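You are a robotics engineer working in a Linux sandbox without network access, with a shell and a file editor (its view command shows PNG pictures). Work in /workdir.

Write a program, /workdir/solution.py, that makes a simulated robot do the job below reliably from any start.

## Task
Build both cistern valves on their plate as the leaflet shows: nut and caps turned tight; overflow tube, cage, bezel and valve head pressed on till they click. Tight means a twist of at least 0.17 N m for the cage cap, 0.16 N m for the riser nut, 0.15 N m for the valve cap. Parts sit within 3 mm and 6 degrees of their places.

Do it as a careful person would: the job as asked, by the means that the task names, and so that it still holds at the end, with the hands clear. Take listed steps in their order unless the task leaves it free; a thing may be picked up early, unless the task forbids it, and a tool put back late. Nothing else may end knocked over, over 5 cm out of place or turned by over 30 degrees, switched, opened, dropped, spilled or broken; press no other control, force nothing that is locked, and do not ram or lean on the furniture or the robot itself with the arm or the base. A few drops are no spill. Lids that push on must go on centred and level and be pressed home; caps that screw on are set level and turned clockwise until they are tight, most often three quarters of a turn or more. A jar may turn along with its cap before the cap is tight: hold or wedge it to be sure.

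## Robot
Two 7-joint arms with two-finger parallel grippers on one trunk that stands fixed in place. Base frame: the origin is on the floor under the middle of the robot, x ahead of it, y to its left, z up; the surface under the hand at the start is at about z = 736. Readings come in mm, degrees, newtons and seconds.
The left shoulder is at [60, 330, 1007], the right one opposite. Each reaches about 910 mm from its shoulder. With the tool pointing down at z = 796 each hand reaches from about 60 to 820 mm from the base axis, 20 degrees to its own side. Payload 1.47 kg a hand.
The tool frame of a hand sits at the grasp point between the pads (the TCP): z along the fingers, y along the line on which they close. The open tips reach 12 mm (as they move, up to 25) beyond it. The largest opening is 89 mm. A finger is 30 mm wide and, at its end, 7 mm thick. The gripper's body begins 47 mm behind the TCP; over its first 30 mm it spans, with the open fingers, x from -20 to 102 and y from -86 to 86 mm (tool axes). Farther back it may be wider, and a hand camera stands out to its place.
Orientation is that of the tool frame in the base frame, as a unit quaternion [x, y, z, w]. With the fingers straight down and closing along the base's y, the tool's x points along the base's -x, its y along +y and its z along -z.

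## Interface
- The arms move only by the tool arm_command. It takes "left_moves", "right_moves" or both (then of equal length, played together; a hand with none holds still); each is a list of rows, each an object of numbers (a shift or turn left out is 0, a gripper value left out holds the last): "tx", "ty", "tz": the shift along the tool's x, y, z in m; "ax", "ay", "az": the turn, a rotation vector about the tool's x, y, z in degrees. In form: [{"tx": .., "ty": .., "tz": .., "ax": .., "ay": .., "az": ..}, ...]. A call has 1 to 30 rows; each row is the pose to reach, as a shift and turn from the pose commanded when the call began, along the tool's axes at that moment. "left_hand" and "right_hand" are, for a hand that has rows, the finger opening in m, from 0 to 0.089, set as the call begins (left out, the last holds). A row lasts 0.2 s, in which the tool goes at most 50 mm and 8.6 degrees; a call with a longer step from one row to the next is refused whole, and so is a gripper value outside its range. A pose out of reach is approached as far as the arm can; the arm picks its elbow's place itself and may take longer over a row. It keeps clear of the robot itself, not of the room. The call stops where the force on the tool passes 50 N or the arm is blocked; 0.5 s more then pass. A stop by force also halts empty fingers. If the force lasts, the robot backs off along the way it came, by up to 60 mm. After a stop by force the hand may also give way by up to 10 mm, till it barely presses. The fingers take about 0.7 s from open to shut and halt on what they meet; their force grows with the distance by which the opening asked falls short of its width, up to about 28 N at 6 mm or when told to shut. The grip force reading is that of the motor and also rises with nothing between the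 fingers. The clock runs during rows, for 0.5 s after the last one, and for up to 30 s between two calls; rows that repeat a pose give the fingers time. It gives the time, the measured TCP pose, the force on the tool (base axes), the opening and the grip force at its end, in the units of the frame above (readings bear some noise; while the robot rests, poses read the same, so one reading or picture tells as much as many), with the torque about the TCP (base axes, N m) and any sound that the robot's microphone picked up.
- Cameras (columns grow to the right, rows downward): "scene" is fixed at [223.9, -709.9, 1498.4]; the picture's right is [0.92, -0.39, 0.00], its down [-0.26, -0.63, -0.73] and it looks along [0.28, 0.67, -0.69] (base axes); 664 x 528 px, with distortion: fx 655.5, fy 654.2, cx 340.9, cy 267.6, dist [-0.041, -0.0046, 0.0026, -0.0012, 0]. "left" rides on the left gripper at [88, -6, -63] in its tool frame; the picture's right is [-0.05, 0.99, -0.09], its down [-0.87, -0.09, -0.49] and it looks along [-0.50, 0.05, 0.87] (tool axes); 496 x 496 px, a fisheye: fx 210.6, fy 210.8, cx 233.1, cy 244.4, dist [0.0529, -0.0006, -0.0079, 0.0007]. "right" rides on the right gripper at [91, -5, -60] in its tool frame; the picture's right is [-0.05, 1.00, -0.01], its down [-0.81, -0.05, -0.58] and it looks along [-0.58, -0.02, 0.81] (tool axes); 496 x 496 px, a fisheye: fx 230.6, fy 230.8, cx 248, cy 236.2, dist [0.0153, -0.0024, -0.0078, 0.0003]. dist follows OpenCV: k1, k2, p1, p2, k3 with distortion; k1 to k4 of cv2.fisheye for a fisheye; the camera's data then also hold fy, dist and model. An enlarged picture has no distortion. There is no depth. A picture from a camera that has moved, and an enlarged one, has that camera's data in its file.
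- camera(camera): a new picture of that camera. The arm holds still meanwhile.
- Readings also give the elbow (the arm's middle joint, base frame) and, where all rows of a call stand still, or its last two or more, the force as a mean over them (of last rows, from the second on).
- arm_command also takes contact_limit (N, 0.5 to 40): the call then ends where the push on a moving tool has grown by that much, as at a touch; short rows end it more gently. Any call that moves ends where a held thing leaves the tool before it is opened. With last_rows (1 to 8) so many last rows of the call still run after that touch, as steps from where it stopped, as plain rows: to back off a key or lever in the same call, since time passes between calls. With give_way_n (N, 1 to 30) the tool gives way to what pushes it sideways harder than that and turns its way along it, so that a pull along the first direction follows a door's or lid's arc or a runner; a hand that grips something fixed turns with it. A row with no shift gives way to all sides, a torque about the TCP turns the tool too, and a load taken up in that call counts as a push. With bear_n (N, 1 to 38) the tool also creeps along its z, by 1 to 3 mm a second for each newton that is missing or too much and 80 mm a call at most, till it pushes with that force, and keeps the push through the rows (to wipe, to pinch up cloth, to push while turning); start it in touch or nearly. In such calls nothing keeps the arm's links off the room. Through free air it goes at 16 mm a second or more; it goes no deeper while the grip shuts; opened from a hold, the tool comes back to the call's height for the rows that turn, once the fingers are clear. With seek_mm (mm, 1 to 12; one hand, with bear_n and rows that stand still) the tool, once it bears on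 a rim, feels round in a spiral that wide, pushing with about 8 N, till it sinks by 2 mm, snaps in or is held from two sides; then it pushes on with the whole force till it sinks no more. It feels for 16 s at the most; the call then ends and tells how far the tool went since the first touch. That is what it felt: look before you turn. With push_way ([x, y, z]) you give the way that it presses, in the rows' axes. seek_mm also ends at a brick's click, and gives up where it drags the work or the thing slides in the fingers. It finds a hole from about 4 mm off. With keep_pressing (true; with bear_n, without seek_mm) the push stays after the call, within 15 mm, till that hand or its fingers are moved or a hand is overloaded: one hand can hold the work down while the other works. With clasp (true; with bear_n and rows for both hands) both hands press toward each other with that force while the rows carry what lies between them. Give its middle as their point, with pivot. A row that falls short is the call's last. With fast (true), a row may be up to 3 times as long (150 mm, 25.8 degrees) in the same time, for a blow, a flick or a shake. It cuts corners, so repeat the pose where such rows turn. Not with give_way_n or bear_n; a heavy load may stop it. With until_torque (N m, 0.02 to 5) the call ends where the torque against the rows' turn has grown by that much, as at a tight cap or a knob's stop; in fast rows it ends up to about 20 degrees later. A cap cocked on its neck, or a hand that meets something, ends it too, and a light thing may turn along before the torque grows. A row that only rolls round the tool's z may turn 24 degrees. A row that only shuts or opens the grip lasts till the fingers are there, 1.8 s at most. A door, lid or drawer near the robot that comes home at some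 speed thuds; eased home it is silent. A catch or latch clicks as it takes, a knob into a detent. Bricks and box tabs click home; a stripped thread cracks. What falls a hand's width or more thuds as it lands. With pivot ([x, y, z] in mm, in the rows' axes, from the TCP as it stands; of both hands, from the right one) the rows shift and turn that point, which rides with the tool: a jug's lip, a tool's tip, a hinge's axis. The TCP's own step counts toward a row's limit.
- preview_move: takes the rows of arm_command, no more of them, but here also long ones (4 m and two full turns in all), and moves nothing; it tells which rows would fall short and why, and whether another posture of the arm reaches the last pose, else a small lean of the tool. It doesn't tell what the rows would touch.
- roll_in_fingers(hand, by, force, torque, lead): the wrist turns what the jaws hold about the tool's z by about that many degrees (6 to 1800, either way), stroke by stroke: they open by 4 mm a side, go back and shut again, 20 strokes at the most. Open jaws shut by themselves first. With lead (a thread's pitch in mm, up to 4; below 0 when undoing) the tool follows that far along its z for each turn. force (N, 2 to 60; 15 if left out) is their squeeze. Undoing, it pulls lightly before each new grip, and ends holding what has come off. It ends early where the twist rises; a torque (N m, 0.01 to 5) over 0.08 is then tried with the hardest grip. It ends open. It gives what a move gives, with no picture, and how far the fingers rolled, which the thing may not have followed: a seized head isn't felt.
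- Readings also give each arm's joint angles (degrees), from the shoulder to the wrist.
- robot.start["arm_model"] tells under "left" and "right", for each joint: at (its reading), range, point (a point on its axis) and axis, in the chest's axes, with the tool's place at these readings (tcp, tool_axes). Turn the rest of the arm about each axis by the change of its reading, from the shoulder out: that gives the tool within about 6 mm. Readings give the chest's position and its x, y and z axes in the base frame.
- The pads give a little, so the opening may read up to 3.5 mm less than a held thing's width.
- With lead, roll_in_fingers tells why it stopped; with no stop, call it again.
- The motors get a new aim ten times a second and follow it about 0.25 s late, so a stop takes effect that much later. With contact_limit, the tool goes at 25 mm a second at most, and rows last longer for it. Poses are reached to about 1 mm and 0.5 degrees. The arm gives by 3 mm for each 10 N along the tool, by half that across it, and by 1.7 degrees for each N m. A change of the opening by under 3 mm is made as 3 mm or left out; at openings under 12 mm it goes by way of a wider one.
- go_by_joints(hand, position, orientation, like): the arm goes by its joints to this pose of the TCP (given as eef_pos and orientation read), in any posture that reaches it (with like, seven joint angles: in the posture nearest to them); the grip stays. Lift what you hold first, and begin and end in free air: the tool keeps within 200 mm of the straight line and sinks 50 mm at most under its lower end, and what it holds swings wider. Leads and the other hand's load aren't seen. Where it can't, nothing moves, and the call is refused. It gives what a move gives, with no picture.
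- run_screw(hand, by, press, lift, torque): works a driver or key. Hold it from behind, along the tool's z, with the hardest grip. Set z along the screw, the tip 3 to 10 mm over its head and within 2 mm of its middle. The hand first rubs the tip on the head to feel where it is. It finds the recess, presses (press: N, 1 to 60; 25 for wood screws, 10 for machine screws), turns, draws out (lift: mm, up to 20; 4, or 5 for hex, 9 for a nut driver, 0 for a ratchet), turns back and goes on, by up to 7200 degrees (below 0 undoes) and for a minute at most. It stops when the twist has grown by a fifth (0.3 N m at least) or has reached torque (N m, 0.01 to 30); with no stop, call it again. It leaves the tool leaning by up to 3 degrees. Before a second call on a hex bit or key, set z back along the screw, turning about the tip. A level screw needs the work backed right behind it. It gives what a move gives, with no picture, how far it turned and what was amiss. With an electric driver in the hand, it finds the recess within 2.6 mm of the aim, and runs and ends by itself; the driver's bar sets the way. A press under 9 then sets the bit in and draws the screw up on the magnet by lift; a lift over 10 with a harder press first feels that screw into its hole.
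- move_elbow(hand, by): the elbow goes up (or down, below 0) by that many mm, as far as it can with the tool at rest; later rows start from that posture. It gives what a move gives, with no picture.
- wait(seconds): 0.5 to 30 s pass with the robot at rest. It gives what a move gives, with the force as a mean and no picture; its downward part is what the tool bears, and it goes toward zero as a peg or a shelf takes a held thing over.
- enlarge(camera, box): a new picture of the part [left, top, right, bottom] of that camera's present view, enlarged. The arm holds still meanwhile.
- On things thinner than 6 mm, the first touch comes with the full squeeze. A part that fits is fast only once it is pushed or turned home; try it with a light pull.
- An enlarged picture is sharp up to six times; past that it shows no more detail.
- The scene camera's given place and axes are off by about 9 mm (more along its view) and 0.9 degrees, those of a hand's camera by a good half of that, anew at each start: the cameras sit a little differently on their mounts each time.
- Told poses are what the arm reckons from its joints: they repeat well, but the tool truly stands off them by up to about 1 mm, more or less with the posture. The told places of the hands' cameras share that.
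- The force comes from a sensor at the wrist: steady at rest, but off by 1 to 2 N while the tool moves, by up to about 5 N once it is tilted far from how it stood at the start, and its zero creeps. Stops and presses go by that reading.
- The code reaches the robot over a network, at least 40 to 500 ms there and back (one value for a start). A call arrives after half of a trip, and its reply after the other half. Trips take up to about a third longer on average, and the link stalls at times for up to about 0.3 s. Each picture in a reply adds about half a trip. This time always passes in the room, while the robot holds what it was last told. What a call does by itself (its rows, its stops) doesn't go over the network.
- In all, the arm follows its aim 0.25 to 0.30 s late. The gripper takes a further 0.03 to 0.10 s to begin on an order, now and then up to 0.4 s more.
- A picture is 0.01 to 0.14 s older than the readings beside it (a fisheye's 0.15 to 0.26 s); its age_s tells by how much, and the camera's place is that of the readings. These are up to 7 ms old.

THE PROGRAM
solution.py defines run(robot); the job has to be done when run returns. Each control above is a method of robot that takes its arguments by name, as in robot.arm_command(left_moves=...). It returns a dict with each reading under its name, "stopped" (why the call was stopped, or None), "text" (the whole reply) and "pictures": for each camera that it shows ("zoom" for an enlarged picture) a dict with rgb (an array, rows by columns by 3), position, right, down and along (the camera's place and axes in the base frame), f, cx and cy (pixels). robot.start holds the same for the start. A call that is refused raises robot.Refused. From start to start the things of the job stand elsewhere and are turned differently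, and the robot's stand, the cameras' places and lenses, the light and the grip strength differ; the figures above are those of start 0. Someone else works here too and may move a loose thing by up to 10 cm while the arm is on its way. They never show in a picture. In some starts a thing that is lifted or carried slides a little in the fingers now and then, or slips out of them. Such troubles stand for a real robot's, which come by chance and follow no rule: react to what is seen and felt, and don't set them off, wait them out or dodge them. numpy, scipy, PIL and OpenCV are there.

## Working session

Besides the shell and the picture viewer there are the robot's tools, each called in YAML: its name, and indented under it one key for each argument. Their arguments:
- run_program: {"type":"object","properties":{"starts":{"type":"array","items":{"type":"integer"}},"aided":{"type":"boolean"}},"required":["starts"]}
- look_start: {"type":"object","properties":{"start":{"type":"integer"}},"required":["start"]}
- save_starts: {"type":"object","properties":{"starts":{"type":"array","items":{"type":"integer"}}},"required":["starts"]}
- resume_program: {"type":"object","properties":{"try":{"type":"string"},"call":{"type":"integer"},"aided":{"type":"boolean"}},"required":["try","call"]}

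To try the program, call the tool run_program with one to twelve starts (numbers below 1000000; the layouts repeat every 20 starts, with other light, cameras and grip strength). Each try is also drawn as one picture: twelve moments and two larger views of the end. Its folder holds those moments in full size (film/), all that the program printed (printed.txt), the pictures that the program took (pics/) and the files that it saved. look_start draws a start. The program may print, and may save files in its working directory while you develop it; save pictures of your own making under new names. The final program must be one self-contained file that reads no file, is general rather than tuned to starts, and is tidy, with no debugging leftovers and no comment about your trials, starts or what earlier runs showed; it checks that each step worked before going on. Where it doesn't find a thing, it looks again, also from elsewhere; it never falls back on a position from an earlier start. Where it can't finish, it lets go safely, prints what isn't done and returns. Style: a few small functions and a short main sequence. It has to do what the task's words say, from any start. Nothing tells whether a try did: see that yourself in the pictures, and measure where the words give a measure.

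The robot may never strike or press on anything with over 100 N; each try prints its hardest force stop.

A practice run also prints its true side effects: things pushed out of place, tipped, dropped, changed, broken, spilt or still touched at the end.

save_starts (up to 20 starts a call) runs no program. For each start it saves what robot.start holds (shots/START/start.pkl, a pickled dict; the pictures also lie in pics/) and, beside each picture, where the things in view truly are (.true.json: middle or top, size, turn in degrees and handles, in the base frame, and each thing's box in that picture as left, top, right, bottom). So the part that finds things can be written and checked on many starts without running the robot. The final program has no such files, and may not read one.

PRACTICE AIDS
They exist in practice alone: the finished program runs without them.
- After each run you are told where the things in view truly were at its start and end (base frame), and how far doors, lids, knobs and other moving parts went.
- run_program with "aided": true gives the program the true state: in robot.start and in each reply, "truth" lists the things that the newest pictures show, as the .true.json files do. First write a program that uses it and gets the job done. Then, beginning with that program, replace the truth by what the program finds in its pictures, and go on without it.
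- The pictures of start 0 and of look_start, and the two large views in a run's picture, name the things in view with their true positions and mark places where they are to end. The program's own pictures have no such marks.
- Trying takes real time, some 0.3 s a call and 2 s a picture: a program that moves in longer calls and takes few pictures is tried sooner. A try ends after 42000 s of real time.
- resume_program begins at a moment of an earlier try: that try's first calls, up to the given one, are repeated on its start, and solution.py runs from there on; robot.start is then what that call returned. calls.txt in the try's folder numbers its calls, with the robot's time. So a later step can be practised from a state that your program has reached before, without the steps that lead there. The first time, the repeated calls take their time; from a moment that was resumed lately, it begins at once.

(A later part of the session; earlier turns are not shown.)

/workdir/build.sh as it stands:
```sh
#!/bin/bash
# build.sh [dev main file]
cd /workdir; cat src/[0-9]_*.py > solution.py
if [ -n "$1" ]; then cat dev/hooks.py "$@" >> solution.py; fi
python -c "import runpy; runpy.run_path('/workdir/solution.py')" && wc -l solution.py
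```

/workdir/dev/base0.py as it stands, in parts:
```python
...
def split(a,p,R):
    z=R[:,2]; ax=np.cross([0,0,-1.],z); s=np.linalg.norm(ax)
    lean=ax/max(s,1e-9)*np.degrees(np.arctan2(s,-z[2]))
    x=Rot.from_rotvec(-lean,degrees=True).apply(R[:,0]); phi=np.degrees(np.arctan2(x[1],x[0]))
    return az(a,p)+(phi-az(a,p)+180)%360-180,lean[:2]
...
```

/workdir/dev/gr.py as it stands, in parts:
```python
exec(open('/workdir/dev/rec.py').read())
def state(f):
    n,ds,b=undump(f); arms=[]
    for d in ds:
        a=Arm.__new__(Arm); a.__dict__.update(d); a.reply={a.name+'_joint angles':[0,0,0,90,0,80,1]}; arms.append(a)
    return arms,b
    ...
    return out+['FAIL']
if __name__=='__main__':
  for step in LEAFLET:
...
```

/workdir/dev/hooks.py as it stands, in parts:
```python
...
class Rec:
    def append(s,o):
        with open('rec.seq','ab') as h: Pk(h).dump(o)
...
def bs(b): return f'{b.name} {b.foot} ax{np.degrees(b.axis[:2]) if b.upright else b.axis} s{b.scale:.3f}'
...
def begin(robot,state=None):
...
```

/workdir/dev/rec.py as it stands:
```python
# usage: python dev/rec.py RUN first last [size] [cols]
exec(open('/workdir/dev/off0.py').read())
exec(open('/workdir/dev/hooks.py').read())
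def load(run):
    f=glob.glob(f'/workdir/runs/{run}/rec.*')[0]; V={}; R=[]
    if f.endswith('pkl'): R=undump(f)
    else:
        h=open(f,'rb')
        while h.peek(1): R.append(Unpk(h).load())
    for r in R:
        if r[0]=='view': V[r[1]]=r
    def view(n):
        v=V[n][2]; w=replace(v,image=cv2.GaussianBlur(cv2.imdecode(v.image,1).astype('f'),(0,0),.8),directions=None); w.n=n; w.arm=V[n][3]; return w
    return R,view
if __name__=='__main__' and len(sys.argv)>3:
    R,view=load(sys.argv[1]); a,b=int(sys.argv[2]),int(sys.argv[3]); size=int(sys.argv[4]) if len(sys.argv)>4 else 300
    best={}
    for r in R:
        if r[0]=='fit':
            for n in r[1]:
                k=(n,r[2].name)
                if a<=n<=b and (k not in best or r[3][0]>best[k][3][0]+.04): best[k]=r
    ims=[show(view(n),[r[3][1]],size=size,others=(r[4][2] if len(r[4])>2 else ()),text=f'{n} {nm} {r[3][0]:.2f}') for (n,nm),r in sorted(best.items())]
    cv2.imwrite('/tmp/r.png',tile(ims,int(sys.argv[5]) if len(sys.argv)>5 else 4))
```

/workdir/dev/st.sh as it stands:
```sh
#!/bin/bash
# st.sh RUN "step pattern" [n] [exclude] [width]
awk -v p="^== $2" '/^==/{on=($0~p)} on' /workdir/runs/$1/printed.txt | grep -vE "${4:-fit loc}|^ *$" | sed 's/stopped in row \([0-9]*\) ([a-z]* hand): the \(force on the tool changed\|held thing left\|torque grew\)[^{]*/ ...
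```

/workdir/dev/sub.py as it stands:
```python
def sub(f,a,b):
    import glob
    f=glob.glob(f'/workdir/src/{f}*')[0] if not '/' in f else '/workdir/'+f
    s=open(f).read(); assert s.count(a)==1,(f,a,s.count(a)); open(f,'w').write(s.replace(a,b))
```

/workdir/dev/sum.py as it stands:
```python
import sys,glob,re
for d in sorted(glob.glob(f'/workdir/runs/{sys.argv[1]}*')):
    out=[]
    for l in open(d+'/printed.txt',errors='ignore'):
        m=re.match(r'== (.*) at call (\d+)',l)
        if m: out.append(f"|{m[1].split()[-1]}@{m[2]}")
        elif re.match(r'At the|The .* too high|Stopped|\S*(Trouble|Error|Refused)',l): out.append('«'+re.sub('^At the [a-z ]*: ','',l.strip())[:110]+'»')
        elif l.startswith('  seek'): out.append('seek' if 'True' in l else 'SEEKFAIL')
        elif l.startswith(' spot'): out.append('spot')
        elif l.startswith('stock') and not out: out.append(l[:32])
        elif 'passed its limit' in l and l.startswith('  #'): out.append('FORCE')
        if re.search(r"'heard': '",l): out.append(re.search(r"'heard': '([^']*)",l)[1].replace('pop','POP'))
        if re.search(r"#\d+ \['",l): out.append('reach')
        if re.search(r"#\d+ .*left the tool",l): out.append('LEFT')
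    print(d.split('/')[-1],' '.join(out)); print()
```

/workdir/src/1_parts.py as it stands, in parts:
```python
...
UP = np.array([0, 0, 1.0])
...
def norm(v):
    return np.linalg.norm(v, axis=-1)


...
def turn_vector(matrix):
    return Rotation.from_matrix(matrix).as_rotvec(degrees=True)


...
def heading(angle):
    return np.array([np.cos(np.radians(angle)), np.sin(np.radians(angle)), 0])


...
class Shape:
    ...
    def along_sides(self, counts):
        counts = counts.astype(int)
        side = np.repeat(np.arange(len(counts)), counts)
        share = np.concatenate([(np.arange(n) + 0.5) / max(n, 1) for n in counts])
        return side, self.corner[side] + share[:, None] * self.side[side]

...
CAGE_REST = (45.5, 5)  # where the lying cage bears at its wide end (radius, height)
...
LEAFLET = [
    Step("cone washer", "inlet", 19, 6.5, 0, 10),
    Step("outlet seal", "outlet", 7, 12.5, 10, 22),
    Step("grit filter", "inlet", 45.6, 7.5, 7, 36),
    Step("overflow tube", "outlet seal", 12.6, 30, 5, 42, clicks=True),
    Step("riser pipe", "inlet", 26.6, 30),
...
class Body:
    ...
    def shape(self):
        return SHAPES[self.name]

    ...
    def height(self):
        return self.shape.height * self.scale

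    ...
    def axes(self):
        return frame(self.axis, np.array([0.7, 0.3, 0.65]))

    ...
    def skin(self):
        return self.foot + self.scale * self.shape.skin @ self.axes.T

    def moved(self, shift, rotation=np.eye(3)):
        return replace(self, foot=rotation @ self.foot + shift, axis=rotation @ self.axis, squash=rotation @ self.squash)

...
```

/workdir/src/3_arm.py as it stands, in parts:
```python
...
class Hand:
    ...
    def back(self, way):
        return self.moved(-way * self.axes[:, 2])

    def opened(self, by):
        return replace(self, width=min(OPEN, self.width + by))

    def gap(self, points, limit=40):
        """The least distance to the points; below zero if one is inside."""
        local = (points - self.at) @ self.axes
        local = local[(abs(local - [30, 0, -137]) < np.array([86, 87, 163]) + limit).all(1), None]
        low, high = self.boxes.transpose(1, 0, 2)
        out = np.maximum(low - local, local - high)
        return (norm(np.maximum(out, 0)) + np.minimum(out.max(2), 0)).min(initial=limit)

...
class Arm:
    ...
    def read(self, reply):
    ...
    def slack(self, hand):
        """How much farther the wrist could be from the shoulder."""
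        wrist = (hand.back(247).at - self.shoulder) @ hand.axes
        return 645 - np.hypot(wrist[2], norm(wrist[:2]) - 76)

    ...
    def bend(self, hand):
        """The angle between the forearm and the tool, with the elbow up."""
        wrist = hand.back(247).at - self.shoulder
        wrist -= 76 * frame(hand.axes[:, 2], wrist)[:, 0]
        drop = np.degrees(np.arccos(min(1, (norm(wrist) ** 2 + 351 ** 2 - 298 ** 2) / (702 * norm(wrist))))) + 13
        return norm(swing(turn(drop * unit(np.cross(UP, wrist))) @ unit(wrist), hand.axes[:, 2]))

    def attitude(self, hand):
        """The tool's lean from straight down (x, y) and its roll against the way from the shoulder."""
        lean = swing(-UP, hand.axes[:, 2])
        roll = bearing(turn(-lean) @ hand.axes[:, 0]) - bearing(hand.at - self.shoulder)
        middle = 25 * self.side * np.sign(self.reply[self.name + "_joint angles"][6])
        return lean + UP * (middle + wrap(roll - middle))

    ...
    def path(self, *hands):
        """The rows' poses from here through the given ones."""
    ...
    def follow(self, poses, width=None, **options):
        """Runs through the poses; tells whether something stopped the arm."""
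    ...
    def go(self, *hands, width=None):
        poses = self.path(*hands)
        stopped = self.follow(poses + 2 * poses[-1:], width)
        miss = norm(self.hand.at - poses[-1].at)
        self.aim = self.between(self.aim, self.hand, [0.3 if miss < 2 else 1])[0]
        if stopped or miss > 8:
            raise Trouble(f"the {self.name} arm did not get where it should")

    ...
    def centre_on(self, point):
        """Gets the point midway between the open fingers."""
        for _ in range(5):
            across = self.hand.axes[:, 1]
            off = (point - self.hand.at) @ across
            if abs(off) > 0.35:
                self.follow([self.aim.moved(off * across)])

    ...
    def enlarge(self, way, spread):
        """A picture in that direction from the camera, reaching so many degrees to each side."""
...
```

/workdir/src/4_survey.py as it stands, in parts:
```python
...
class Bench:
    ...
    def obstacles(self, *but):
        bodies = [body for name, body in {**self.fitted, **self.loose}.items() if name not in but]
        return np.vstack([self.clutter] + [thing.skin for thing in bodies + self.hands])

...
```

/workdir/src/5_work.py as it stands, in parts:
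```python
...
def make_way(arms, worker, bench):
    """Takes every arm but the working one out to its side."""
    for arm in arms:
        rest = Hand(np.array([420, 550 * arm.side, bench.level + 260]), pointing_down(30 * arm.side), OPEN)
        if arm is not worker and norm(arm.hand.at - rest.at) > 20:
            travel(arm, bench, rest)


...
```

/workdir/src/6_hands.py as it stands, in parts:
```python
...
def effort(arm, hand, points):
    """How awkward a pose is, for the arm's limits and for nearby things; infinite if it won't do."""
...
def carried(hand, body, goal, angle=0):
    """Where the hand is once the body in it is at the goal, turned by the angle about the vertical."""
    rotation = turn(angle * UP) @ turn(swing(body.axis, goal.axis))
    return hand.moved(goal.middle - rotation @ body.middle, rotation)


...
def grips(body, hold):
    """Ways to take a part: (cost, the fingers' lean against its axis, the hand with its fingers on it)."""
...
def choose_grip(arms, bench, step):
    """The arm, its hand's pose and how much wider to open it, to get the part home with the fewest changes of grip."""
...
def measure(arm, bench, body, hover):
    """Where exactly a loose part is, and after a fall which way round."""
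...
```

run_program:
  starts: [0,1,3,4,6,11,12,13]
  aided: true

```text
start 0: the program ran to its end; ended at 2214 s after 1636 calls; force stops 0; side effects: none; picture: runs/057_start0/film.png
truly, at the start (base frame, mm): outlet seal middle [352.0, 148.0, 744.0], turned 122.0 degrees; half flush float middle [620.0, -9.0, 748.0], turned 7.0 degrees; float spacer middle [576.0, 354.0, 744.0], turned 172.0 degrees; full flush float middle [394.0, -223.0, 744.0], turned 60.0 degrees; ring button middle [315.0, 52.0, 747.0], turned 123.0 degrees; centre button middle [301.0, -100.0, 749.0], turned 153.0 degrees; cone washer middle [451.0, -97.0, 740.0], turned 16.0 degrees; grit filter middle [359.0, -292.0, 746.0], turned -150.0 degrees; riser pipe middle [523.0, -166.0, 780.0], turned 109.0 degrees; float stop middle [584.0, -221.0, 743.0], turned 152.0 degrees; fill float middle [654.0, -328.0, 756.0], turned 61.0 degrees; diaphragm middle [510.0, -295.0, 744.0], turned -111.0 degrees; overflow tube middle [595.0, 94.0, 752.0], turned -25.0 degrees; valve cage middle [611.0, 493.0, 768.0], turned 26.0 degrees; cage cap middle [636.0, 87.0, 748.0], turned 171.0 degrees; button bezel middle [498.0, 220.0, 750.0], turned -41.0 degrees
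truly, at the end (base frame, mm): outlet seal middle [489.0, 107.0, 761.0], turned 77.0 degrees; half flush float middle [489.0, 107.0, 798.0], turned 7.0 degrees; float spacer middle [489.0, 107.0, 818.0], turned -173.0 degrees; full flush float middle [488.0, 107.0, 835.0], turned 90.0 degrees; ring button middle [488.0, 107.0, 895.0], turned 135.0 degrees; centre button middle [488.0, 108.0, 897.0], turned 153.0 degrees; cone washer middle [501.0, -12.0, 768.0], turned -35.0 degrees; riser pipe middle [500.0, -13.0, 814.0], turned 124.0 degrees; float stop middle [500.0, -13.0, 785.0], turned -163.0 degrees; fill float middle [500.0, -13.0, 811.0], turned 151.0 degrees; diaphragm middle [501.0, -13.0, 871.0], turned -81.0 degrees; overflow tube middle [489.0, 107.0, 808.0], turned 148.0 degrees; valve cage middle [488.0, 107.0, 811.0], turned 41.0 degrees; cage cap middle [488.0, 107.0, 869.0], turned -92.0 degrees; button bezel middle [488.0, 107.0, 885.0], turned -160.0 degrees; riser nut middle [500.0, -13.0, 768.0], turned 47.0 degrees

start 1: the program ran to its end; ended at 2192 s after 1569 calls; force stops 0; side effects: none; picture: runs/057_start1/film.png
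truly, at the start (base frame, mm): outlet seal middle [369.0, -340.0, 740.0], turned -61.0 degrees; half flush float middle [668.0, -175.0, 744.0], turned 117.0 degrees; float spacer middle [528.0, -521.0, 740.0], turned 84.0 degrees; full flush float middle [597.0, -430.0, 740.0], turned -10.0 degrees; ring button middle [438.0, 221.0, 743.0], turned 143.0 degrees; centre button middle [321.0, -424.0, 744.0], turned 123.0 degrees; cone washer middle [548.0, 130.0, 735.0], turned 42.0 degrees; grit filter middle [707.0, 114.0, 742.0], turned -158.0 degrees; riser pipe middle [472.0, -191.0, 776.0], turned 167.0 degrees; float stop middle [663.0, -92.0, 738.0], turned 174.0 degrees; fill float middle [424.0, 132.0, 751.0], turned -77.0 degrees; diaphragm middle [607.0, -87.0, 739.0], turned 87.0 degrees; overflow tube middle [332.0, 98.0, 748.0], turned 176.0 degrees; valve cage middle [777.0, 219.0, 764.0], turned -137.0 degrees; cage cap middle [385.0, 331.0, 743.0], turned 14.0 degrees; button bezel middle [399.0, -74.0, 745.0], turned 24.0 degrees
truly, at the end (base frame, mm): outlet seal middle [513.0, 19.0, 757.0], turned -33.0 degrees; half flush float middle [514.0, 19.0, 795.0], turned 12.0 degrees; float spacer middle [514.0, 19.0, 816.0], turned 129.0 degrees; full flush float middle [514.0, 18.0, 834.0], turned 35.0 degrees; ring button middle [512.0, 18.0, 897.0], turned 129.0 degrees; centre button middle [512.0, 18.0, 898.0], turned -117.0 degrees; cone washer middle [505.0, -106.0, 764.0], turned -3.0 degrees; grit filter middle [504.0, -106.0, 797.0], turned 96.0 degrees; riser pipe middle [504.0, -106.0, 813.0], turned 168.0 degrees; float stop middle [504.0, -106.0, 782.0], turned 40.0 degrees; fill float middle [504.0, -106.0, 809.0], turned -153.0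 degrees; diaphragm middle [504.0, -106.0, 871.0], turned 119.0 degrees; overflow tube middle [513.0, 19.0, 806.0], turned -7.0 degrees; valve cage middle [513.0, 19.0, 809.0], turned 18.0 degrees; cage cap middle [513.0, 19.0, 869.0], turned 13.0 degrees; button bezel middle [513.0, 19.0, 886.0], turned -96.0 degrees

start 3: the program ran to its end; ended at 3429 s after 1980 calls; force stops 0; side effects: none; picture: runs/057_start3/film.png
truly, at the start (base frame, mm): outlet seal middle [360.0, 67.0, 739.0], turned -97.0 degrees; half flush float middle [246.0, 516.0, 743.0], turned 57.0 degrees; float spacer middle [262.0, 392.0, 739.0], turned -154.0 degrees; full flush float middle [373.0, 310.0, 739.0], turned 41.0 degrees; ring button middle [443.0, 330.0, 742.0], turned 103.0 degrees; centre button middle [494.0, -99.0, 744.0], turned 4.0 degrees; cone washer middle [382.0, 246.0, 734.0], turned -156.0 degrees; grit filter middle [304.0, 233.0, 741.0], turned -73.0 degrees; riser pipe middle [585.0, 3.0, 778.0], turned -97.0 degrees; float stop middle [386.0, 447.0, 737.0], turned -136.0 degrees; fill float middle [377.0, -126.0, 751.0], turned 91.0 degrees; diaphragm middle [522.0, -149.0, 738.0], turned 4.0 degrees; overflow tube middle [542.0, 134.0, 748.0], turned 169.0 degrees; valve cage middle [516.0, 468.0, 765.0], turned 168.0 degrees; cage cap middle [449.0, -185.0, 743.0], turned -53.0 degrees; button bezel middle [593.0, -124.0, 745.0], turned 175.0 degrees
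truly, at the end (base frame, mm): outlet seal middle [464.0, 131.0, 758.0], turned -128.0 degrees; half flush float middle [465.0, 131.0, 798.0], turned -18.0 degrees; float spacer middle [465.0, 131.0, 820.0], turned 160.0 degrees; full flush float middle [465.0, 131.0, 839.0], turned 10.0 degrees; ring button middle [465.0, 131.0, 905.0], turned 73.0 degrees; centre button middle [465.0, 132.0, 907.0], turned 60.0 degrees; cone washer middle [471.0, 0.0, 765.0], turned -127.0 degrees; grit filter middle [471.0, -1.0, 800.0], turned -163.0 degrees; riser pipe middle [472.0, -1.0, 816.0], turned -112.0 degrees; float stop middle [471.0, 0.0, 784.0], turned 163.0 degrees; fill float middle [472.0, -1.0, 812.0], turned -180.0 degrees; diaphragm middle [471.0, -1.0, 878.0], turned 35.0 degrees; overflow tube middle [464.0, 131.0, 809.0], turned 103.0 degrees; valve cage middle [465.0, 131.0, 813.0], turned 43.0 degrees; cage cap middle [465.0, 131.0, 876.0], turned 133.0 degrees; button bezel middle [465.0, 131.0, 894.0], turned -96.0 degrees

start 4: the program ran to its end; ended at 2357 s after 1547 calls; force stops 0; side effects: none; picture: runs/057_start4/film.png
truly, at the start (base frame, mm): outlet seal middle [400.0, 506.0, 754.0], turned 1.0 degrees; half flush float middle [344.0, 292.0, 758.0], turned -88.0 degrees; float spacer middle [301.0, 353.0, 754.0], turned 126.0 degrees; full flush float middle [550.0, 504.0, 754.0], turned -102.0 degrees; ring button middle [598.0, 378.0, 757.0], turned -110.0 degrees; centre button middle [410.0, 54.0, 759.0], turned -160.0 degrees; cone washer middle [312.0, -98.0, 749.0], turned -9.0 degrees; grit filter middle [420.0, 12.0, 756.0], turned -165.0 degrees; riser pipe middle [405.0, -268.0, 790.0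], turned -152.0 degrees; float stop middle [320.0, -202.0, 752.0], turned 81.0 degrees; fill float middle [650.0, -284.0, 765.0], turned 108.0 degrees; diaphragm middle [351.0, -4.0, 753.0], turned -46.0 degrees; overflow tube middle [367.0, 139.0, 762.0], turned 156.0 degrees; valve cage middle [459.0, 361.0, 778.0], turned -88.0 degrees; cage cap middle [714.0, 505.0, 757.0], turned 72.0 degrees; button bezel middle [593.0, 101.0, 760.0], turned 35.0 degrees
truly, at the end (base frame, mm): outlet seal middle [491.0, 101.0, 771.0], turned -92.0 degrees; half flush float middle [492.0, 100.0, 809.0], turned -92.0 degrees; float spacer middle [491.0, 101.0, 830.0], turned 104.0 degrees; full flush float middle [492.0, 100.0, 847.0], turned -156.0 degrees; ring button middle [492.0, 100.0, 909.0], turned 160.0 degrees; centre button middle [491.0, 100.0, 911.0], turned -42.0 degrees; cone washer middle [489.0, -23.0, 778.0], turned -7.0 degrees; grit filter middle [489.0, -24.0, 811.0], turned -165.0 degrees; riser pipe middle [489.0, -23.0, 826.0], turned -124.0 degrees; float stop middle [488.0, -23.0, 796.0], turned 94.0 degrees; fill float middle [489.0, -23.0, 822.0], turned -176.0 degrees; diaphragm middle [488.0, -24.0, 884.0], turned -78.0 degrees; overflow tube middle [491.0, 101.0, 820.0], turned -88.0 degrees; valve cage middle [491.0, 100.0, 823.0], turned 22.0 degrees; cage cap middle [491.0, 100.0, 882.0], turned -69.0 degrees; button bezel middle [491.0, 100.0, 899.0], turned 20.0 degrees

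start 6: the program ran to its end; ended at 2375 s after 1588 calls; force stops 0; side effects: none; picture: runs/057_start6/film.png
truly, at the start (base frame, mm): outlet seal middle [649.0, 81.0, 752.0], turned 80.0 degrees; half flush float middle [339.0, 466.0, 756.0], turned -56.0 degrees; float spacer middle [433.0, -242.0, 752.0], turned 44.0 degrees; full flush float middle [468.0, 250.0, 752.0], turned -99.0 degrees; ring button middle [498.0, 327.0, 755.0], turned 92.0 degrees; centre button middle [375.0, 168.0, 757.0], turned 9.0 degrees; cone washer middle [517.0, -160.0, 747.0], turned -20.0 degrees; grit filter middle [355.0, -12.0, 754.0], turned -117.0 degrees; riser pipe middle [458.0, 80.0, 791.0], turned 164.0 degrees; float stop middle [646.0, -15.0, 750.0], turned -160.0 degrees; fill float middle [502.0, -306.0, 765.0], turned -179.0 degrees; diaphragm middle [566.0, 468.0, 751.0], turned 113.0 degrees; overflow tube middle [357.0, 254.0, 761.0], turned -160.0 degrees; valve cage middle [842.0, 349.0, 779.0], turned -24.0 degrees; cage cap middle [356.0, 360.0, 756.0], turned -159.0 degrees; button bezel middle [675.0, 174.0, 758.0], turned 44.0 degrees
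truly, at the end (base frame, mm): outlet seal middle [551.0, 140.0, 771.0], turned 61.0 degrees; half flush float middle [551.0, 140.0, 812.0], turned -131.0 degrees; float spacer middle [551.0, 140.0, 834.0], turned 103.0 degrees; full flush float middle [551.0, 139.0, 853.0], turned 140.0 degrees; ring button middle [550.0, 140.0, 920.0], turned 78.0 degrees; centre button middle [550.0, 140.0, 922.0], turned 25.0 degrees; cone washer middle [550.0, 6.0, 778.0], turned 14.0 degrees; grit filter middle [549.0, 6.0, 814.0], turned -88.0 degrees; riser pipe middle [549.0, 6.0, 830.0], turned 138.0 degrees; float stop middle [549.0, 6.0, 798.0], turned -130.0 degrees; fill float middle [549.0, 6.0, 826.0], turned -74.0 degrees; diaphragm middle [549.0, 5.0, 893.0], turned 53.0 degrees; overflow tube middle [551.0, 140.0, 823.0], turned -169.0 degrees; valve cage middle [551.0, 140.0, 827.0], turned 70.0 degrees; cage cap middle [551.0, 140.0, 891.0], turned 31.0 degrees; button bezel middle [551.0, 140.0, 909.0], turned 61.0 degrees

start 11: the program ran to its end; ended at 2087 s after 1331 calls; force stops 0; side effects: none; picture: runs/057_start11/film.png
truly, at the start (base frame, mm): outlet seal middle [624.0, -248.0, 743.0], turned 52.0 degrees; half flush float middle [734.0, -292.0, 747.0], turned -180.0 degrees; float spacer middle [481.0, -298.0, 743.0], turned 149.0 degrees; full flush float middle [721.0, 165.0, 742.0], turned -80.0 degrees; ring button middle [483.0, 307.0, 746.0], turned 101.0 degrees; centre button middle [693.0, 300.0, 747.0], turned -57.0 degrees; cone washer middle [516.0, -39.0, 738.0], turned 32.0 degrees; grit filter middle [700.0, -51.0, 745.0], turned 26.0 degrees; riser pipe middle [741.0, -115.0, 780.0], turned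 -112.0 degrees; float stop middle [435.0, -379.0, 741.0], turned -82.0 degrees; fill float middle [416.0, -446.0, 754.0], turned 95.0 degrees; diaphragm middle [812.0, 395.0, 742.0], turned 98.0 degrees; overflow tube middle [505.0, 31.0, 751.0], turned 131.0 degrees; valve cage middle [889.0, 180.0, 768.0], turned -78.0 degrees; cage cap middle [567.0, 233.0, 746.0], turned -138.0 degrees; button bezel middle [527.0, -96.0, 748.0], turned -168.0 degrees
truly, at the end (base frame, mm): outlet seal middle [638.0, -27.0, 760.0], turned 7.0 degrees; half flush float middle [638.0, -27.0, 799.0], turned 151.0 degrees; float spacer middle [638.0, -27.0, 821.0], turned 149.0 degrees; full flush float middle [638.0, -27.0, 838.0], turned -80.0 degrees; ring button middle [483.0, 307.0, 746.0], turned 101.0 degrees; centre button middle [693.0, 300.0, 747.0], turned -57.0 degrees; cone washer middle [623.0, -154.0, 767.0], turned -49.0 degrees; grit filter middle [624.0, -155.0, 802.0], turned 41.0 degrees; riser pipe middle [623.0, -154.0, 817.0], turned -128.0 degrees; float stop middle [623.0, -154.0, 786.0], turned -127.0 degrees; fill float middle [623.0, -154.0, 813.0], turned -145.0 degrees; diaphragm middle [812.0, 395.0, 742.0], turned 98.0 degrees; overflow tube middle [638.0, -27.0, 810.0], turned 113.0 degrees; valve cage middle [910.0, 180.0, 768.0], turned -81.0 degrees; cage cap middle [567.0, 233.0, 746.0], turned -138.0 degrees; button bezel middle [527.0, -96.0, 748.0], turned -168.0 degrees

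start 12: the program ran to its end; ended at 2430 s after 1835 calls; force stops 0; side effects: none; picture: runs/057_start12/film.png
truly, at the start (base frame, mm): outlet seal middle [634.0, 477.0, 749.0], turned -86.0 degrees; half flush float middle [628.0, -197.0, 753.0], turned -120.0 degrees; float spacer middle [289.0, 360.0, 749.0], turned 113.0 degrees; full flush float middle [661.0, -356.0, 749.0], turned -156.0 degrees; ring button middle [413.0, 517.0, 752.0], turned -15.0 degrees; centre button middle [436.0, 387.0, 753.0], turned -49.0 degrees; cone washer middle [388.0, -163.0, 744.0], turned 155.0 degrees; grit filter middle [523.0, -306.0, 751.0], turned 47.0 degrees; riser pipe middle [325.0, -23.0, 785.0], turned 18.0 degrees; float stop middle [315.0, -190.0, 747.0], turned -161.0 degrees; fill float middle [502.0, 330.0, 760.0], turned -168.0 degrees; diaphragm middle [310.0, 22.0, 748.0], turned 179.0 degrees; overflow tube middle [295.0, 492.0, 757.0], turned 127.0 degrees; valve cage middle [605.0, 340.0, 799.0], turned -89.0 degrees; cage cap middle [737.0, -214.0, 752.0], turned -20.0 degrees; button bezel middle [351.0, -291.0, 755.0], turned 166.0 degrees
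truly, at the end (base frame, mm): outlet seal middle [469.0, 84.0, 766.0], turned 108.0 degrees; half flush float middle [469.0, 83.0, 804.0], turned -44.0 degrees; float spacer middle [469.0, 83.0, 825.0], turned 38.0 degrees; full flush float middle [470.0, 83.0, 842.0], turned -111.0 degrees; ring button middle [469.0, 84.0, 905.0], turned -75.0 degrees; centre button middle [469.0, 84.0, 906.0], turned -95.0 degrees; cone washer middle [482.0, -40.0, 773.0], turned 167.0 degrees; grit filter middle [482.0, -40.0, 806.0], turned 77.0 degrees; riser pipe middle [481.0, -40.0, 821.0], turned 2.0 degrees; float stop middle [481.0, -40.0, 791.0], turned 172.0 degrees; fill float middle [481.0, -40.0, 818.0], turned 87.0 degrees; diaphragm middle [481.0, -40.0, 879.0], turned -161.0 degrees; overflow tube middle [469.0, 84.0, 815.0], turned 144.0 degrees; valve cage middle [469.0, 84.0, 818.0], turned -104.0 degrees; cage cap middle [469.0, 84.0, 877.0], turned 37.0 degrees; button bezel middle [469.0, 84.0, 894.0], turned -89.0 degrees

start 13: the program ran to its end; ended at 2395 s after 1865 calls; force stops 0; side effects: none; picture: runs/057_start13/film.png
truly, at the start (base frame, mm): outlet seal middle [427.0, 210.0, 750.0], turned 156.0 degrees; half flush float middle [562.0, 496.0, 753.0], turned 74.0 degrees; float spacer middle [595.0, 549.0, 750.0], turned 18.0 degrees; full flush float middle [394.0, 396.0, 750.0], turned -87.0 degrees; ring button middle [448.0, -235.0, 752.0], turned -2.0 degrees; centre button middle [311.0, 474.0, 754.0], turned 88.0 degrees; cone washer middle [442.0, 18.0, 745.0], turned -168.0 degrees; grit filter middle [608.0, 220.0, 752.0], turned 37.0 degrees; riser pipe middle [590.0, -111.0, 786.0], turned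 -3.0 degrees; float stop middle [412.0, -104.0, 748.0], turned 103.0 degrees; fill float middle [499.0, -130.0, 761.0], turned -16.0 degrees; diaphragm middle [424.0, 324.0, 749.0], turned -123.0 degrees; overflow tube middle [672.0, 97.0, 758.0], turned 14.0 degrees; valve cage middle [715.0, 470.0, 774.0], turned 47.0 degrees; cage cap middle [667.0, -242.0, 753.0], turned 68.0 degrees; button bezel middle [536.0, 333.0, 755.0], turned 133.0 degrees
truly, at the end (base frame, mm): outlet seal middle [551.0, 166.0, 767.0], turned -155.0 degrees; half flush float middle [551.0, 166.0, 805.0], turned 14.0 degrees; float spacer middle [552.0, 166.0, 826.0], turned 3.0 degrees; full flush float middle [551.0, 165.0, 843.0], turned -73.0 degrees; ring button middle [551.0, 165.0, 905.0], turned 42.0 degrees; centre button middle [551.0, 165.0, 907.0], turned 42.0 degrees; cone washer middle [565.0, 42.0, 773.0], turned -156.0 degrees; grit filter middle [565.0, 42.0, 807.0], turned 22.0 degrees; riser pipe middle [564.0, 42.0, 822.0], turned 12.0 degrees; float stop middle [564.0, 42.0, 792.0], turned 135.0 degrees; fill float middle [564.0, 42.0, 818.0], turned -1.0 degrees; diaphragm middle [565.0, 42.0, 880.0], turned -152.0 degrees; overflow tube middle [551.0, 166.0, 815.0], turned -176.0 degrees; valve cage middle [551.0, 165.0, 818.0], turned 60.0 degrees; cage cap middle [551.0, 165.0, 878.0], turned 147.0 degrees; button bezel middle [551.0, 165.0, 895.0], turned 117.0 degrees
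```

```bash
cd /workdir; python dev/sum.py 057; dev/st.sh 057_start11 "valve cage" 40
```

```text
057_start0 stock 19 level 740.4 scale 0.963 |washer@126 |seal@193 LEFT |filter@245 |tube@300 spot thud LEFT «the right arm was stopped on its way.» spot spot snap |pipe@424 |float@473 |nut@518 |spacer@790 |stop@841 |float@879 seek |float@932 |cage@975 spot spot snap |head@1073 snap |cap@1121 |diaphragm@1263 |bezel@1305 snap |cap@1362 LEFT LEFT LEFT |button@1551 |button@1592 |end@1634

057_start1 stock 19 level 740.0 scale 1.003 |washer@129 |seal@189 LEFT LEFT |filter@241 |tube@292 spot seek snap |pipe@362 |float@415 |nut@463 |spacer@723 |stop@771 |float@813 |float@856 |cage@897 spot snap |head@1011 snap |cap@1062 |diaphragm@1195 |bezel@1240 snap |cap@1293 |button@1486 |button@1530 |end@1567

057_start11 stock 19 level 739.8 scale 1.021 |washer@126 |seal@192 LEFT |filter@244 |tube@285 spot snap |pipe@368 |float@415 |nut@464 |spacer@739 |stop@788 |float@824 |float@877 |cage@928 «the fingers missed the valve cage.» «no way to take the valve cage.» «no way to take the valve cage.» «no way to take the valve cage.» «the valve cage is nowhere to be seen.» «the valve cage is nowhere to be seen.» «the valve cage is nowhere to be seen.» «<run_path>.Trouble: the valve cage could not be fitted»

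057_start12 stock 19 level 740.0 scale 0.996 |washer@125 «the cone washer has slipped.» «the cone washer has slipped.» «the cone washer has slipped.» thud «the cone washer has slipped.» «the cone washer has slipped.» |seal@395 thud «the outlet seal has slipped.» LEFT |filter@500 |tube@551 spot seek snap |pipe@627 |float@674 |nut@717 |spacer@975 seek |stop@1035 |float@1076 |float@1119 |cage@1165 LEFT «the left arm was stopped on its way.» snap |head@1253 snap |cap@1302 |diaphragm@1450 |bezel@1492 seek snap |cap@1545 LEFT |button@1757 |button@1797 |end@1833

057_start13 stock 19 level 740.1 scale 0.992 |washer@125 |seal@196 «the outlet seal is not where it was.» LEFT |filter@280 seek |tube@335 spot snap |pipe@403 |float@452 |nut@496 |spacer@954 |stop@997 seek |float@1063 |float@1108 |cage@1153 «the valve cage has slipped.» spot spot snap |head@1249 snap |cap@1297 spot POP «a snap fit came loose.» snap |diaphragm@1489 |bezel@1533 seek snap LEFT |cap@1605 |button@1783 |button@1828 |end@1863

057_start3 stock 19 level 739.3 scale 1.058 |washer@127 |seal@198 |filter@246 seek |tube@313 spot snap |pipe@383 |float@429 |nut@476 reach |spacer@783 |stop@826 thud LEFT «the left arm was stopped on its way.» spot |float@915 «the full flush float is not where it was.» |float@984 |cage@1034 spot «the valve cage is not on its valve.» «the valve cage is not where it was.» «the valve cage is nowhere to be seen.» «no way to take the valve cage.» «the valve cage is nowhere to be seen.» snap LEFT |head@1444 snap |cap@1494 |diaphragm@1630 |bezel@1672 snap |cap@1729 |button@1894 |button@1939 |end@1978

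057_start4 stock 19 level 740.1 scale 0.989 |washer@125 |seal@194 LEFT |filter@251 |tube@297 spot snap |pipe@369 |float@416 |nut@466 |spacer@720 |stop@766 |float@804 |float@849 |cage@899 spot snap LEFT |head@997 snap |cap@1043 |diaphragm@1179 |bezel@1220 snap |cap@1270 |button@1470 |button@1514 |end@1545

057_start6 stock 19 level 739.2 scale 1.071 |washer@125 |seal@196 |filter@251 |tube@304 spot snap |pipe@377 |float@432 |nut@477 |spacer@744 |stop@791 |float@827 |float@872 |cage@919 «the valve cage has slipped.» spot spot snap |head@1018 snap |cap@1069 |diaphragm@1209 |bezel@1249 seek snap LEFT |cap@1326 |button@1507 |button@1548 |end@1586

== valve cage at call 928 1418s
 grip left [879.98 167.83 784.02] [-29.7 -36.32 -86.31] w 51.0 7
 #931 untwist right [-31.9 -5.0 0.6 98.4 -0.2 86.6 0.1] None
 measure valve cage left 0.58 col 0.4 [-1.27 -0.72 1.77]
 #941 1450s arm_ l {'contact_limit': 4} 15 [868.9 179.2 799.2] F [-0.5 -1.3 0.6] M [0.16 -0.01 0.16] w 58.0 0.0 row9 force on the tool changed 
 #943 1452s arm_ l {'left_hand': 0.0} 1 [869.6 178.7 809.1] F [-0.7 -1.7 9.4] M [0.13 -0.14 0.1] w 0.0 21.9 
 close valve cage 51.0 -51.0
At the valve cage: the fingers missed the valve cage.
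stock 8 level 739.8 scale 1.021 valve head [727. -477. 755.]; diaphragm [811. 396. 747.]; centre button [692. 301. 753.]; valve cap [745. 308. 748.]; cage cap [565. 234. 752.]; ring button [481. 309. 751.]; button bezel [525. -96.
At the valve cage: no way to take the valve cage.
stock 7 level 739.8 scale 1.021 valve head [727. -477. 755.]; diaphragm [811. 396. 747.]; centre button [692. 301. 753.]; valve cap [745. 308. 748.]; cage cap [565. 234. 752.]; ring button [481. 309. 751.]; button bezel [525. -96.
stock 7 level 739.8 scale 1.021 valve head [727. -477. 755.]; diaphragm [811. 396. 747.]; centre button [692. 301. 753.]; valve cap [745. 308. 748.]; cage cap [565. 234. 752.]; ring button [481. 309. 751.]; button bezel [525. -96.
stock 7 level 739.8 scale 1.021 valve head [727. -477. 755.]; diaphragm [811. 396. 747.]; centre button [692. 301. 753.]; valve cap [745. 308. 748.]; cage cap [565. 234. 752.]; ring button [481. 309. 751.]; button bezel [525. -96.
stock 8 level 739.8 scale 1.021 valve head [727. -477. 755.]; diaphragm [811. 396. 747.]; centre button [692. 301. 753.]; valve cap [745. 308. 748.]; cage cap [565. 234. 752.]; ring button [481. 309. 751.]; button bezel [525. -96.
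At the valve cage: no way to take the valve cage.
stock 7 level 739.8 scale 1.021 valve head [727. -477. 755.]; diaphragm [811. 396. 747.]; centre button [692. 301. 753.]; valve cap [745. 308. 748.]; cage cap [565. 234. 752.]; ring button [481. 309. 751.]; button bezel [525. -96.
stock 7 level 739.8 scale 1.021 valve head [727. -477. 755.]; diaphragm [811. 396. 747.]; centre button [692. 301. 753.]; valve cap [745. 308. 748.]; cage cap [565. 234. 752.]; ring button [481. 309. 751.]; button bezel [525. -96.
stock 7 level 739.8 scale 1.021 valve head [727. -477. 755.]; diaphragm [811. 396. 747.]; centre button [692. 301. 753.]; valve cap [745. 308. 748.]; cage cap [565. 234. 752.]; ring button [481. 309. 751.]; button bezel [525. -96.
stock 8 level 739.8 scale 1.021 valve head [727. -477. 755.]; diaphragm [811. 396. 747.]; centre button [692. 301. 753.]; valve cap [745. 308. 748.]; cage cap [565. 234. 752.]; ring button [481. 309. 751.]; button bezel [525. -96.
At the valve cage: no way to take the valve cage.
stock 7 level 739.8 scale 1.021 valve head [727. -477. 755.]; diaphragm [811. 396. 747.]; centre button [692. 301. 753.]; valve cap [745. 308. 748.]; cage cap [565. 234. 752.]; ring button [481. 309. 751.]; button bezel [525. -96.
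stock 7 level 739.8 scale 1.021 valve head [727. -477. 755.]; diaphragm [811. 396. 747.]; centre button [692. 301. 753.]; valve cap [745. 308. 748.]; cage cap [565. 234. 752.]; ring button [481. 309. 751.]; button bezel [525. -96.
stock 7 level 739.8 scale 1.021 valve head [727. -477. 755.]; diaphragm [811. 396. 747.]; centre button [692. 301. 753.]; valve cap [745. 308. 748.]; cage cap [565. 234. 752.]; ring button [481. 309. 751.]; button bezel [525. -96.
stock 7 level 739.8 scale 1.021 valve head [727. -477. 755.]; diaphragm [811. 396. 747.]; centre button [692. 301. 753.]; valve cap [745. 308. 748.]; cage cap [565. 234. 752.]; ring button [481. 309. 751.]; button bezel [525. -96.
At the valve cage: the valve cage is nowhere to be seen.
 after 0.16 col 0.2 [-0.2 -0.17 -0.62] right valve cage
stock 7 level 739.8 scale 1.021 valve head [727. -477. 755.]; diaphragm [811. 396. 747.]; centre button [692. 301. 753.]; valve cap [745. 308. 748.]; cage cap [565. 234. 752.]; ring button [481. 309. 751.]; button bezel [525. -96.
stock 7 level 739.8 scale 1.021 valve head [727. -477. 755.]; diaphragm [811. 396. 747.]; centre button [692. 301. 753.]; valve cap [745. 308. 748.]; cage cap [565. 234. 752.]; ring button [481. 309. 751.]; button bezel [525. -96.
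stock 7 level 739.8 scale 1.021 valve head [727. -477. 755.]; diaphragm [811. 396. 747.]; centre button [692. 301. 753.]; valve cap [745. 308. 748.]; cage cap [565. 234. 752.]; ring button [481. 309. 751.]; button bezel [525. -96.
stock 7 level 739.8 scale 1.021 valve head [727. -477. 755.]; diaphragm [811. 396. 747.]; centre button [692. 301. 753.]; valve cap [745. 308. 748.]; cage cap [565. 234. 752.]; ring button [481. 309. 751.]; button bezel [525. -96.
At the valve cage: the valve cage is nowhere to be seen.
 after 0.17 col 0.5 [-0.26 -0.15 -0.54] right valve cage
stock 7 level 739.8 scale 1.021 valve head [727. -477. 755.]; diaphragm [811. 396. 747.]; centre button [692. 301. 753.]; valve cap [745. 308. 748.]; cage cap [565. 234. 752.]; ring button [481. 309. 751.]; button bezel [525. -96.
stock 7 level 739.8 scale 1.021 valve head [727. -477. 755.]; diaphragm [811. 396. 747.]; centre button [692. 301. 753.]; valve cap [745. 308. 748.]; cage cap [565. 234. 752.]; ring button [481. 309. 751.]; button bezel [525. -96.
stock 7 level 739.8 scale 1.021 valve head [727. -477. 755.]; diaphragm [811. 396. 747.]; centre button [692. 301. 753.]; valve cap [745. 308. 748.]; cage cap [565. 234. 752.]; ring button [481. 309. 751.]; button bezel [525. -96.
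stock 7 level 739.8 scale 1.021 valve head [727. -477. 755.]; diaphragm [811. 396. 747.]; centre button [692. 301. 753.]; valve cap [745. 308. 748.]; cage cap [565. 234. 752.]; ring button [481. 309. 751.]; button bezel [525. -96.
At the valve cage: the valve cage is nowhere to be seen.
Traceback (most recent call last):
 File "solution.py" line 1701 in run
 install(arms,bench,step)
```

```bash
cd /workdir && python dev/rec.py 057_start11 928 945 450 2; sed -n 929,946p runs/057_start11/calls.txt | cut -c1-200; ls runs/057_start11 | head -30; ls runs/057_start11/film
```

```text
929 1422.8 s arm_command
930 1425.0 s arm_command
931 1429.0 s go_by_joints
932 1431.0 s arm_command
933 1432.5 s arm_command
934 1437.4 s arm_command
935 1439.1 s arm_command
936 1439.4 s enlarge
937 1441.1 s arm_command
938 1443.2 s arm_command
939 1443.5 s enlarge
940 1446.9 s arm_command
941 1449.6 s arm_command
942 1450.6 s arm_command
943 1452.1 s arm_command
944 1457.2 s arm_command
945 1458.7 s arm_command
946 1459.0 s enlarge
calls.txt
film
film.png
pics
printed.txt
rec.seq
solution.py
state126.pkl
state192.pkl
state244.pkl
state285.pkl
state368.pkl
state415.pkl
state464.pkl
state739.pkl
state788.pkl
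state824.pkl
state877.pkl
state928.pkl
00_0s.png
01_49s.png
02_102s.png
03_197s.png
04_307s.png
05_472s.png
06_758s.png
07_935s.png
08_1155s.png
09_1423s.png
10_1750s.png
11_2087s.png
```

View /tmp/r.png

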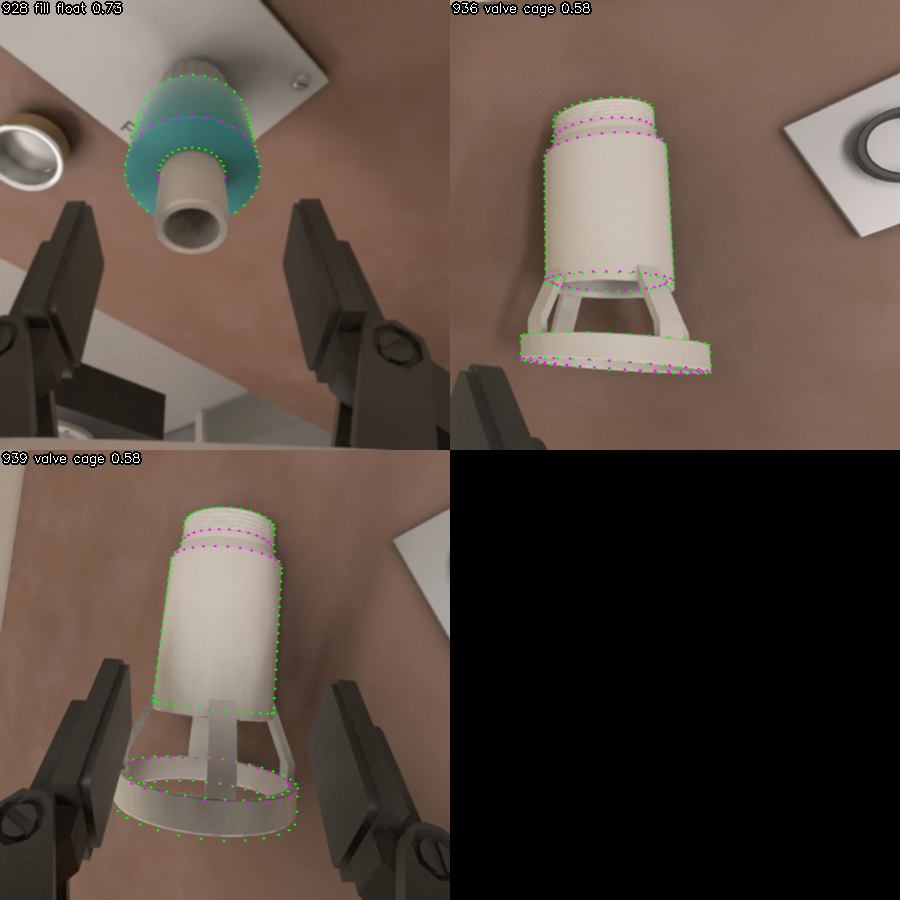

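```bash
cd /workdir && python - <<'E'
import sys; sys.path.insert(0,'dev')
from sub import sub
sub('1_','''    """A body of revolution, from closed sections of (radius, height[, chamfer]) corners."""

    def __init__(self, *sections):''','''    """A body of revolution, from closed sections of (radius, height[, chamfer]) corners; ribs only take up room."""

    def __init__(self, *sections, ribs=()):''')
sub('1_','''        self.skin = np.array([r * heading(angle) + z * UP
                              for r, z in self.along_sides(np.ceil(norm(self.side) / 6))[1]
''','''        self.hull = ConvexHull([*self.corner, *ribs])
        self.skin = np.array([r * heading(angle) + z * UP
                              for r, z in (*self.along_sides(np.ceil(norm(self.side) / 6))[1], *ribs)
''')
sub('1_','''(18.3, 102.5), (22.45, 98)]),''','''(18.3, 102.5), (22.45, 98)], ribs=[(45.5, 5)]),''')
sub('1_','''CAGE_REST = (45.5, 5)  # where the lying cage bears at its wide end (radius, height)
''','')
sub('1_','''    corners = np.vstack([shape.corner, CAGE_REST]) if name == "valve cage" else shape.corner
    hull, weight = ConvexHull(corners), [0, shape.skin[:, 2].mean()]
    for (across, along, offset), ends in zip(hull.equations, corners[hull.simplices]):''','''    hull, weight = shape.hull, [0, shape.skin[:, 2].mean()]
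    for (across, along, offset), ends in zip(hull.equations, hull.points[hull.simplices]):''')
E
cat > /tmp/t.py <<'E'
exec(open('/workdir/dev/gr.py').read().split("if __name__")[0].replace("exec(open('/workdir/dev/rec.py').read())","exec(open('/workdir/dev/rec.py').read().split('if __name__')[0])"))
arms,bench=state('/workdir/runs/057_start11/state928.pkl')
step=LEAFLET[11]; body=bench.loose[step.name]; print(bs(body))
points=bench.obstacles(step.name); points=points[norm(points-body.middle)<350]
o=[]
for cost,lean,hand in grips(body,step.hold):
    for arm in arms:
        for room in (22,14,7):
            h=hand.opened(room); e=effort(arm,h,points)
            if arm.slack(h)>-15 and hand.width: o.append((round(e,1),arm.name,lean,room,round(cost,1),'slack %.0f %.0f'%(arm.slack(h),arm.slack(h.moved(40*UP))),'gap %.1f own %.1f low %.1f bend %.0f'%(h.gap(points),min(h.gap(body.skin),h.back(20).gap(body.skin)),h.lowest-bench.level,arm.bend(h)),arm.attitude(h).round().tolist()))
for x in sorted(o)[:30]: print(*x)
print(len(o))
c=bench.clutter; print(c[np.argsort(norm(c-body.middle))[:3]])
E
python /tmp/t.py
```

```text
valve cage [874.65 237.97 786.21] ax[ 0.22 -0.95 -0.21] s1.021
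25.6 left 135 7 9.5 slack 17 21 gap 5.4 own -0.5 low 0.7 bend 27 [-30.0, -36.0, -87.0]
28.7 left 135 7 8.0 slack 17 22 gap 4.7 own 3.5 low 2.8 bend 26 [-30.0, -36.0, -86.0]
28.8 left 135 7 0.0 slack 16 21 gap 4.7 own 3.5 low 1.3 bend 27 [-30.0, -36.0, -86.0]
33.2 left 135 7 -0.8 slack 16 20 gap 4.0 own 3.5 low 0.7 bend 27 [-30.0, -36.0, -86.0]
45.1 left -105 7 8.0 slack 13 16 gap 3.0 own 3.5 low 7.1 bend 24 [3.0, -38.0, 105.0]
45.4 left -105 7 0.0 slack 12 15 gap 3.0 own 3.5 low 7.0 bend 25 [3.0, -38.0, 105.0]
45.8 left -105 7 8.0 slack 10 13 gap 3.0 own 3.5 low 7.0 bend 25 [3.0, -38.0, 105.0]
46.8 left 135 14 9.5 slack 17 21 gap 2.8 own -0.5 low -0.4 bend 27 [-30.0, -36.0, -87.0]
47.2 left 135 14 8.0 slack 17 22 gap 2.7 own 7.0 low 1.7 bend 26 [-30.0, -36.0, -86.0]
47.3 left 135 14 0.0 slack 16 21 gap 2.7 own 3.5 low 0.1 bend 27 [-30.0, -36.0, -86.0]
47.4 left 135 14 -0.8 slack 16 20 gap 2.7 own 3.5 low -0.4 bend 27 [-30.0, -36.0, -86.0]
48.8 left -105 14 8.0 slack 13 16 gap 2.7 own 7.0 low 6.1 bend 24 [3.0, -38.0, 105.0]
51.0 left 135 22 9.5 slack 17 21 gap 2.5 own -0.5 low -1.5 bend 27 [-30.0, -36.0, -87.0]
52.0 left -105 14 0.0 slack 12 15 gap 2.5 own 7.0 low 6.0 bend 25 [3.0, -38.0, 105.0]
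55.3 left -105 14 8.0 slack 10 13 gap 2.4 own 7.0 low 6.0 bend 25 [3.0, -38.0, 105.0]
60.4 left -105 22 8.0 slack 13 16 gap 2.1 own 11.0 low 5.2 bend 24 [3.0, -38.0, 105.0]
63.5 left -105 22 0.0 slack 12 15 gap 2.0 own 11.0 low 5.2 bend 25 [3.0, -38.0, 105.0]
66.0 left -105 22 8.0 slack 10 13 gap 2.0 own 11.2 low 5.2 bend 25 [3.0, -38.0, 105.0]
117.5 left 135 22 8.0 slack 17 22 gap 1.0 own 7.5 low 0.6 bend 26 [-30.0, -36.0, -86.0]
117.7 left 135 22 0.0 slack 16 21 gap 1.0 own 3.5 low -0.9 bend 27 [-30.0, -36.0, -86.0]
122.2 left 105 7 8.0 slack 13 16 gap 1.0 own 3.5 low 7.1 bend 24 [3.0, -38.0, -75.0]
122.2 left 105 14 8.0 slack 13 16 gap 1.0 own 7.0 low 6.1 bend 24 [3.0, -38.0, -75.0]
122.2 left 105 22 8.0 slack 13 16 gap 1.0 own 11.0 low 5.2 bend 24 [3.0, -38.0, -75.0]
inf left -120 7 -8.6 slack -7 -5 gap 9.3 own 3.6 low 1.4 bend 41 [-14.0, -30.0, 103.0]
inf left -120 7 -4.5 slack 17 21 gap 0.9 own 3.5 low 0.8 bend 16 [-14.0, -38.0, 100.0]
inf left -120 7 0.0 slack -2 -0 gap 14.4 own 3.6 low 8.7 bend 38 [-14.0, -30.0, 103.0]
inf left -120 7 0.0 slack 20 24 gap 2.8 own 3.5 low 4.2 bend 16 [-14.0, -38.0, 99.0]
inf left -120 7 3.3 slack 38 45 gap -5.6 own 3.5 low 0.9 bend 5 [-14.0, -47.0, 95.0]
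inf left -120 7 3.3 slack 38 45 gap -5.6 own 3.5 low 0.9 bend 5 [-14.0, -47.0, 95.0]
inf left -120 7 8.0 slack -2 0 gap 14.4 own 3.6 low 7.7 bend 37 [-14.0, -30.0, 103.0]
168
[[829.   132.   752.77]
 [824.5  136.5  752.77]
 [815.5  150.   752.77]]
```

```bash
cd /workdir && cat > dev/m_x.py <<'E'
def run(robot):
    robot,arms,bench=begin(robot,'/workdir/runs/057_start11/state928.pkl')
    robot.loud=True
    step=LEAFLET[11]
    try:
        arm,hand,room=choose_grip(arms,bench,step); body=bench.loose[step.name]
        make_way(arms,arm,bench)
        away=60
        seen=measure(arm,bench,body,hand.opened(room).back(away))
        hand=carried(hand,body,seen); print('goal',hand.at,hand.axes)
        arm.go(hand.back(45)); arm.centre_on(seen.middle)
        for i in range(15):
            arm.follow([arm.aim.back(-3)]); print(arm.reply['left_joint angles'],(arm.hand.at-hand.at)@hand.axes,turn_vector(hand.axes.T@arm.hand.axes))
            if i in(6,9): robot.camera(camera='left')
            if norm(arm.force)>12: break
        robot.camera(camera='left')
        robot.enlarge(camera='scene',box=[380,60,580,260])
    except Exception: traceback.print_exc(file=sys.stdout)
    print(' '*4000)
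E
./build.sh dev/m_x.py
```

```text
1710 solution.py
```

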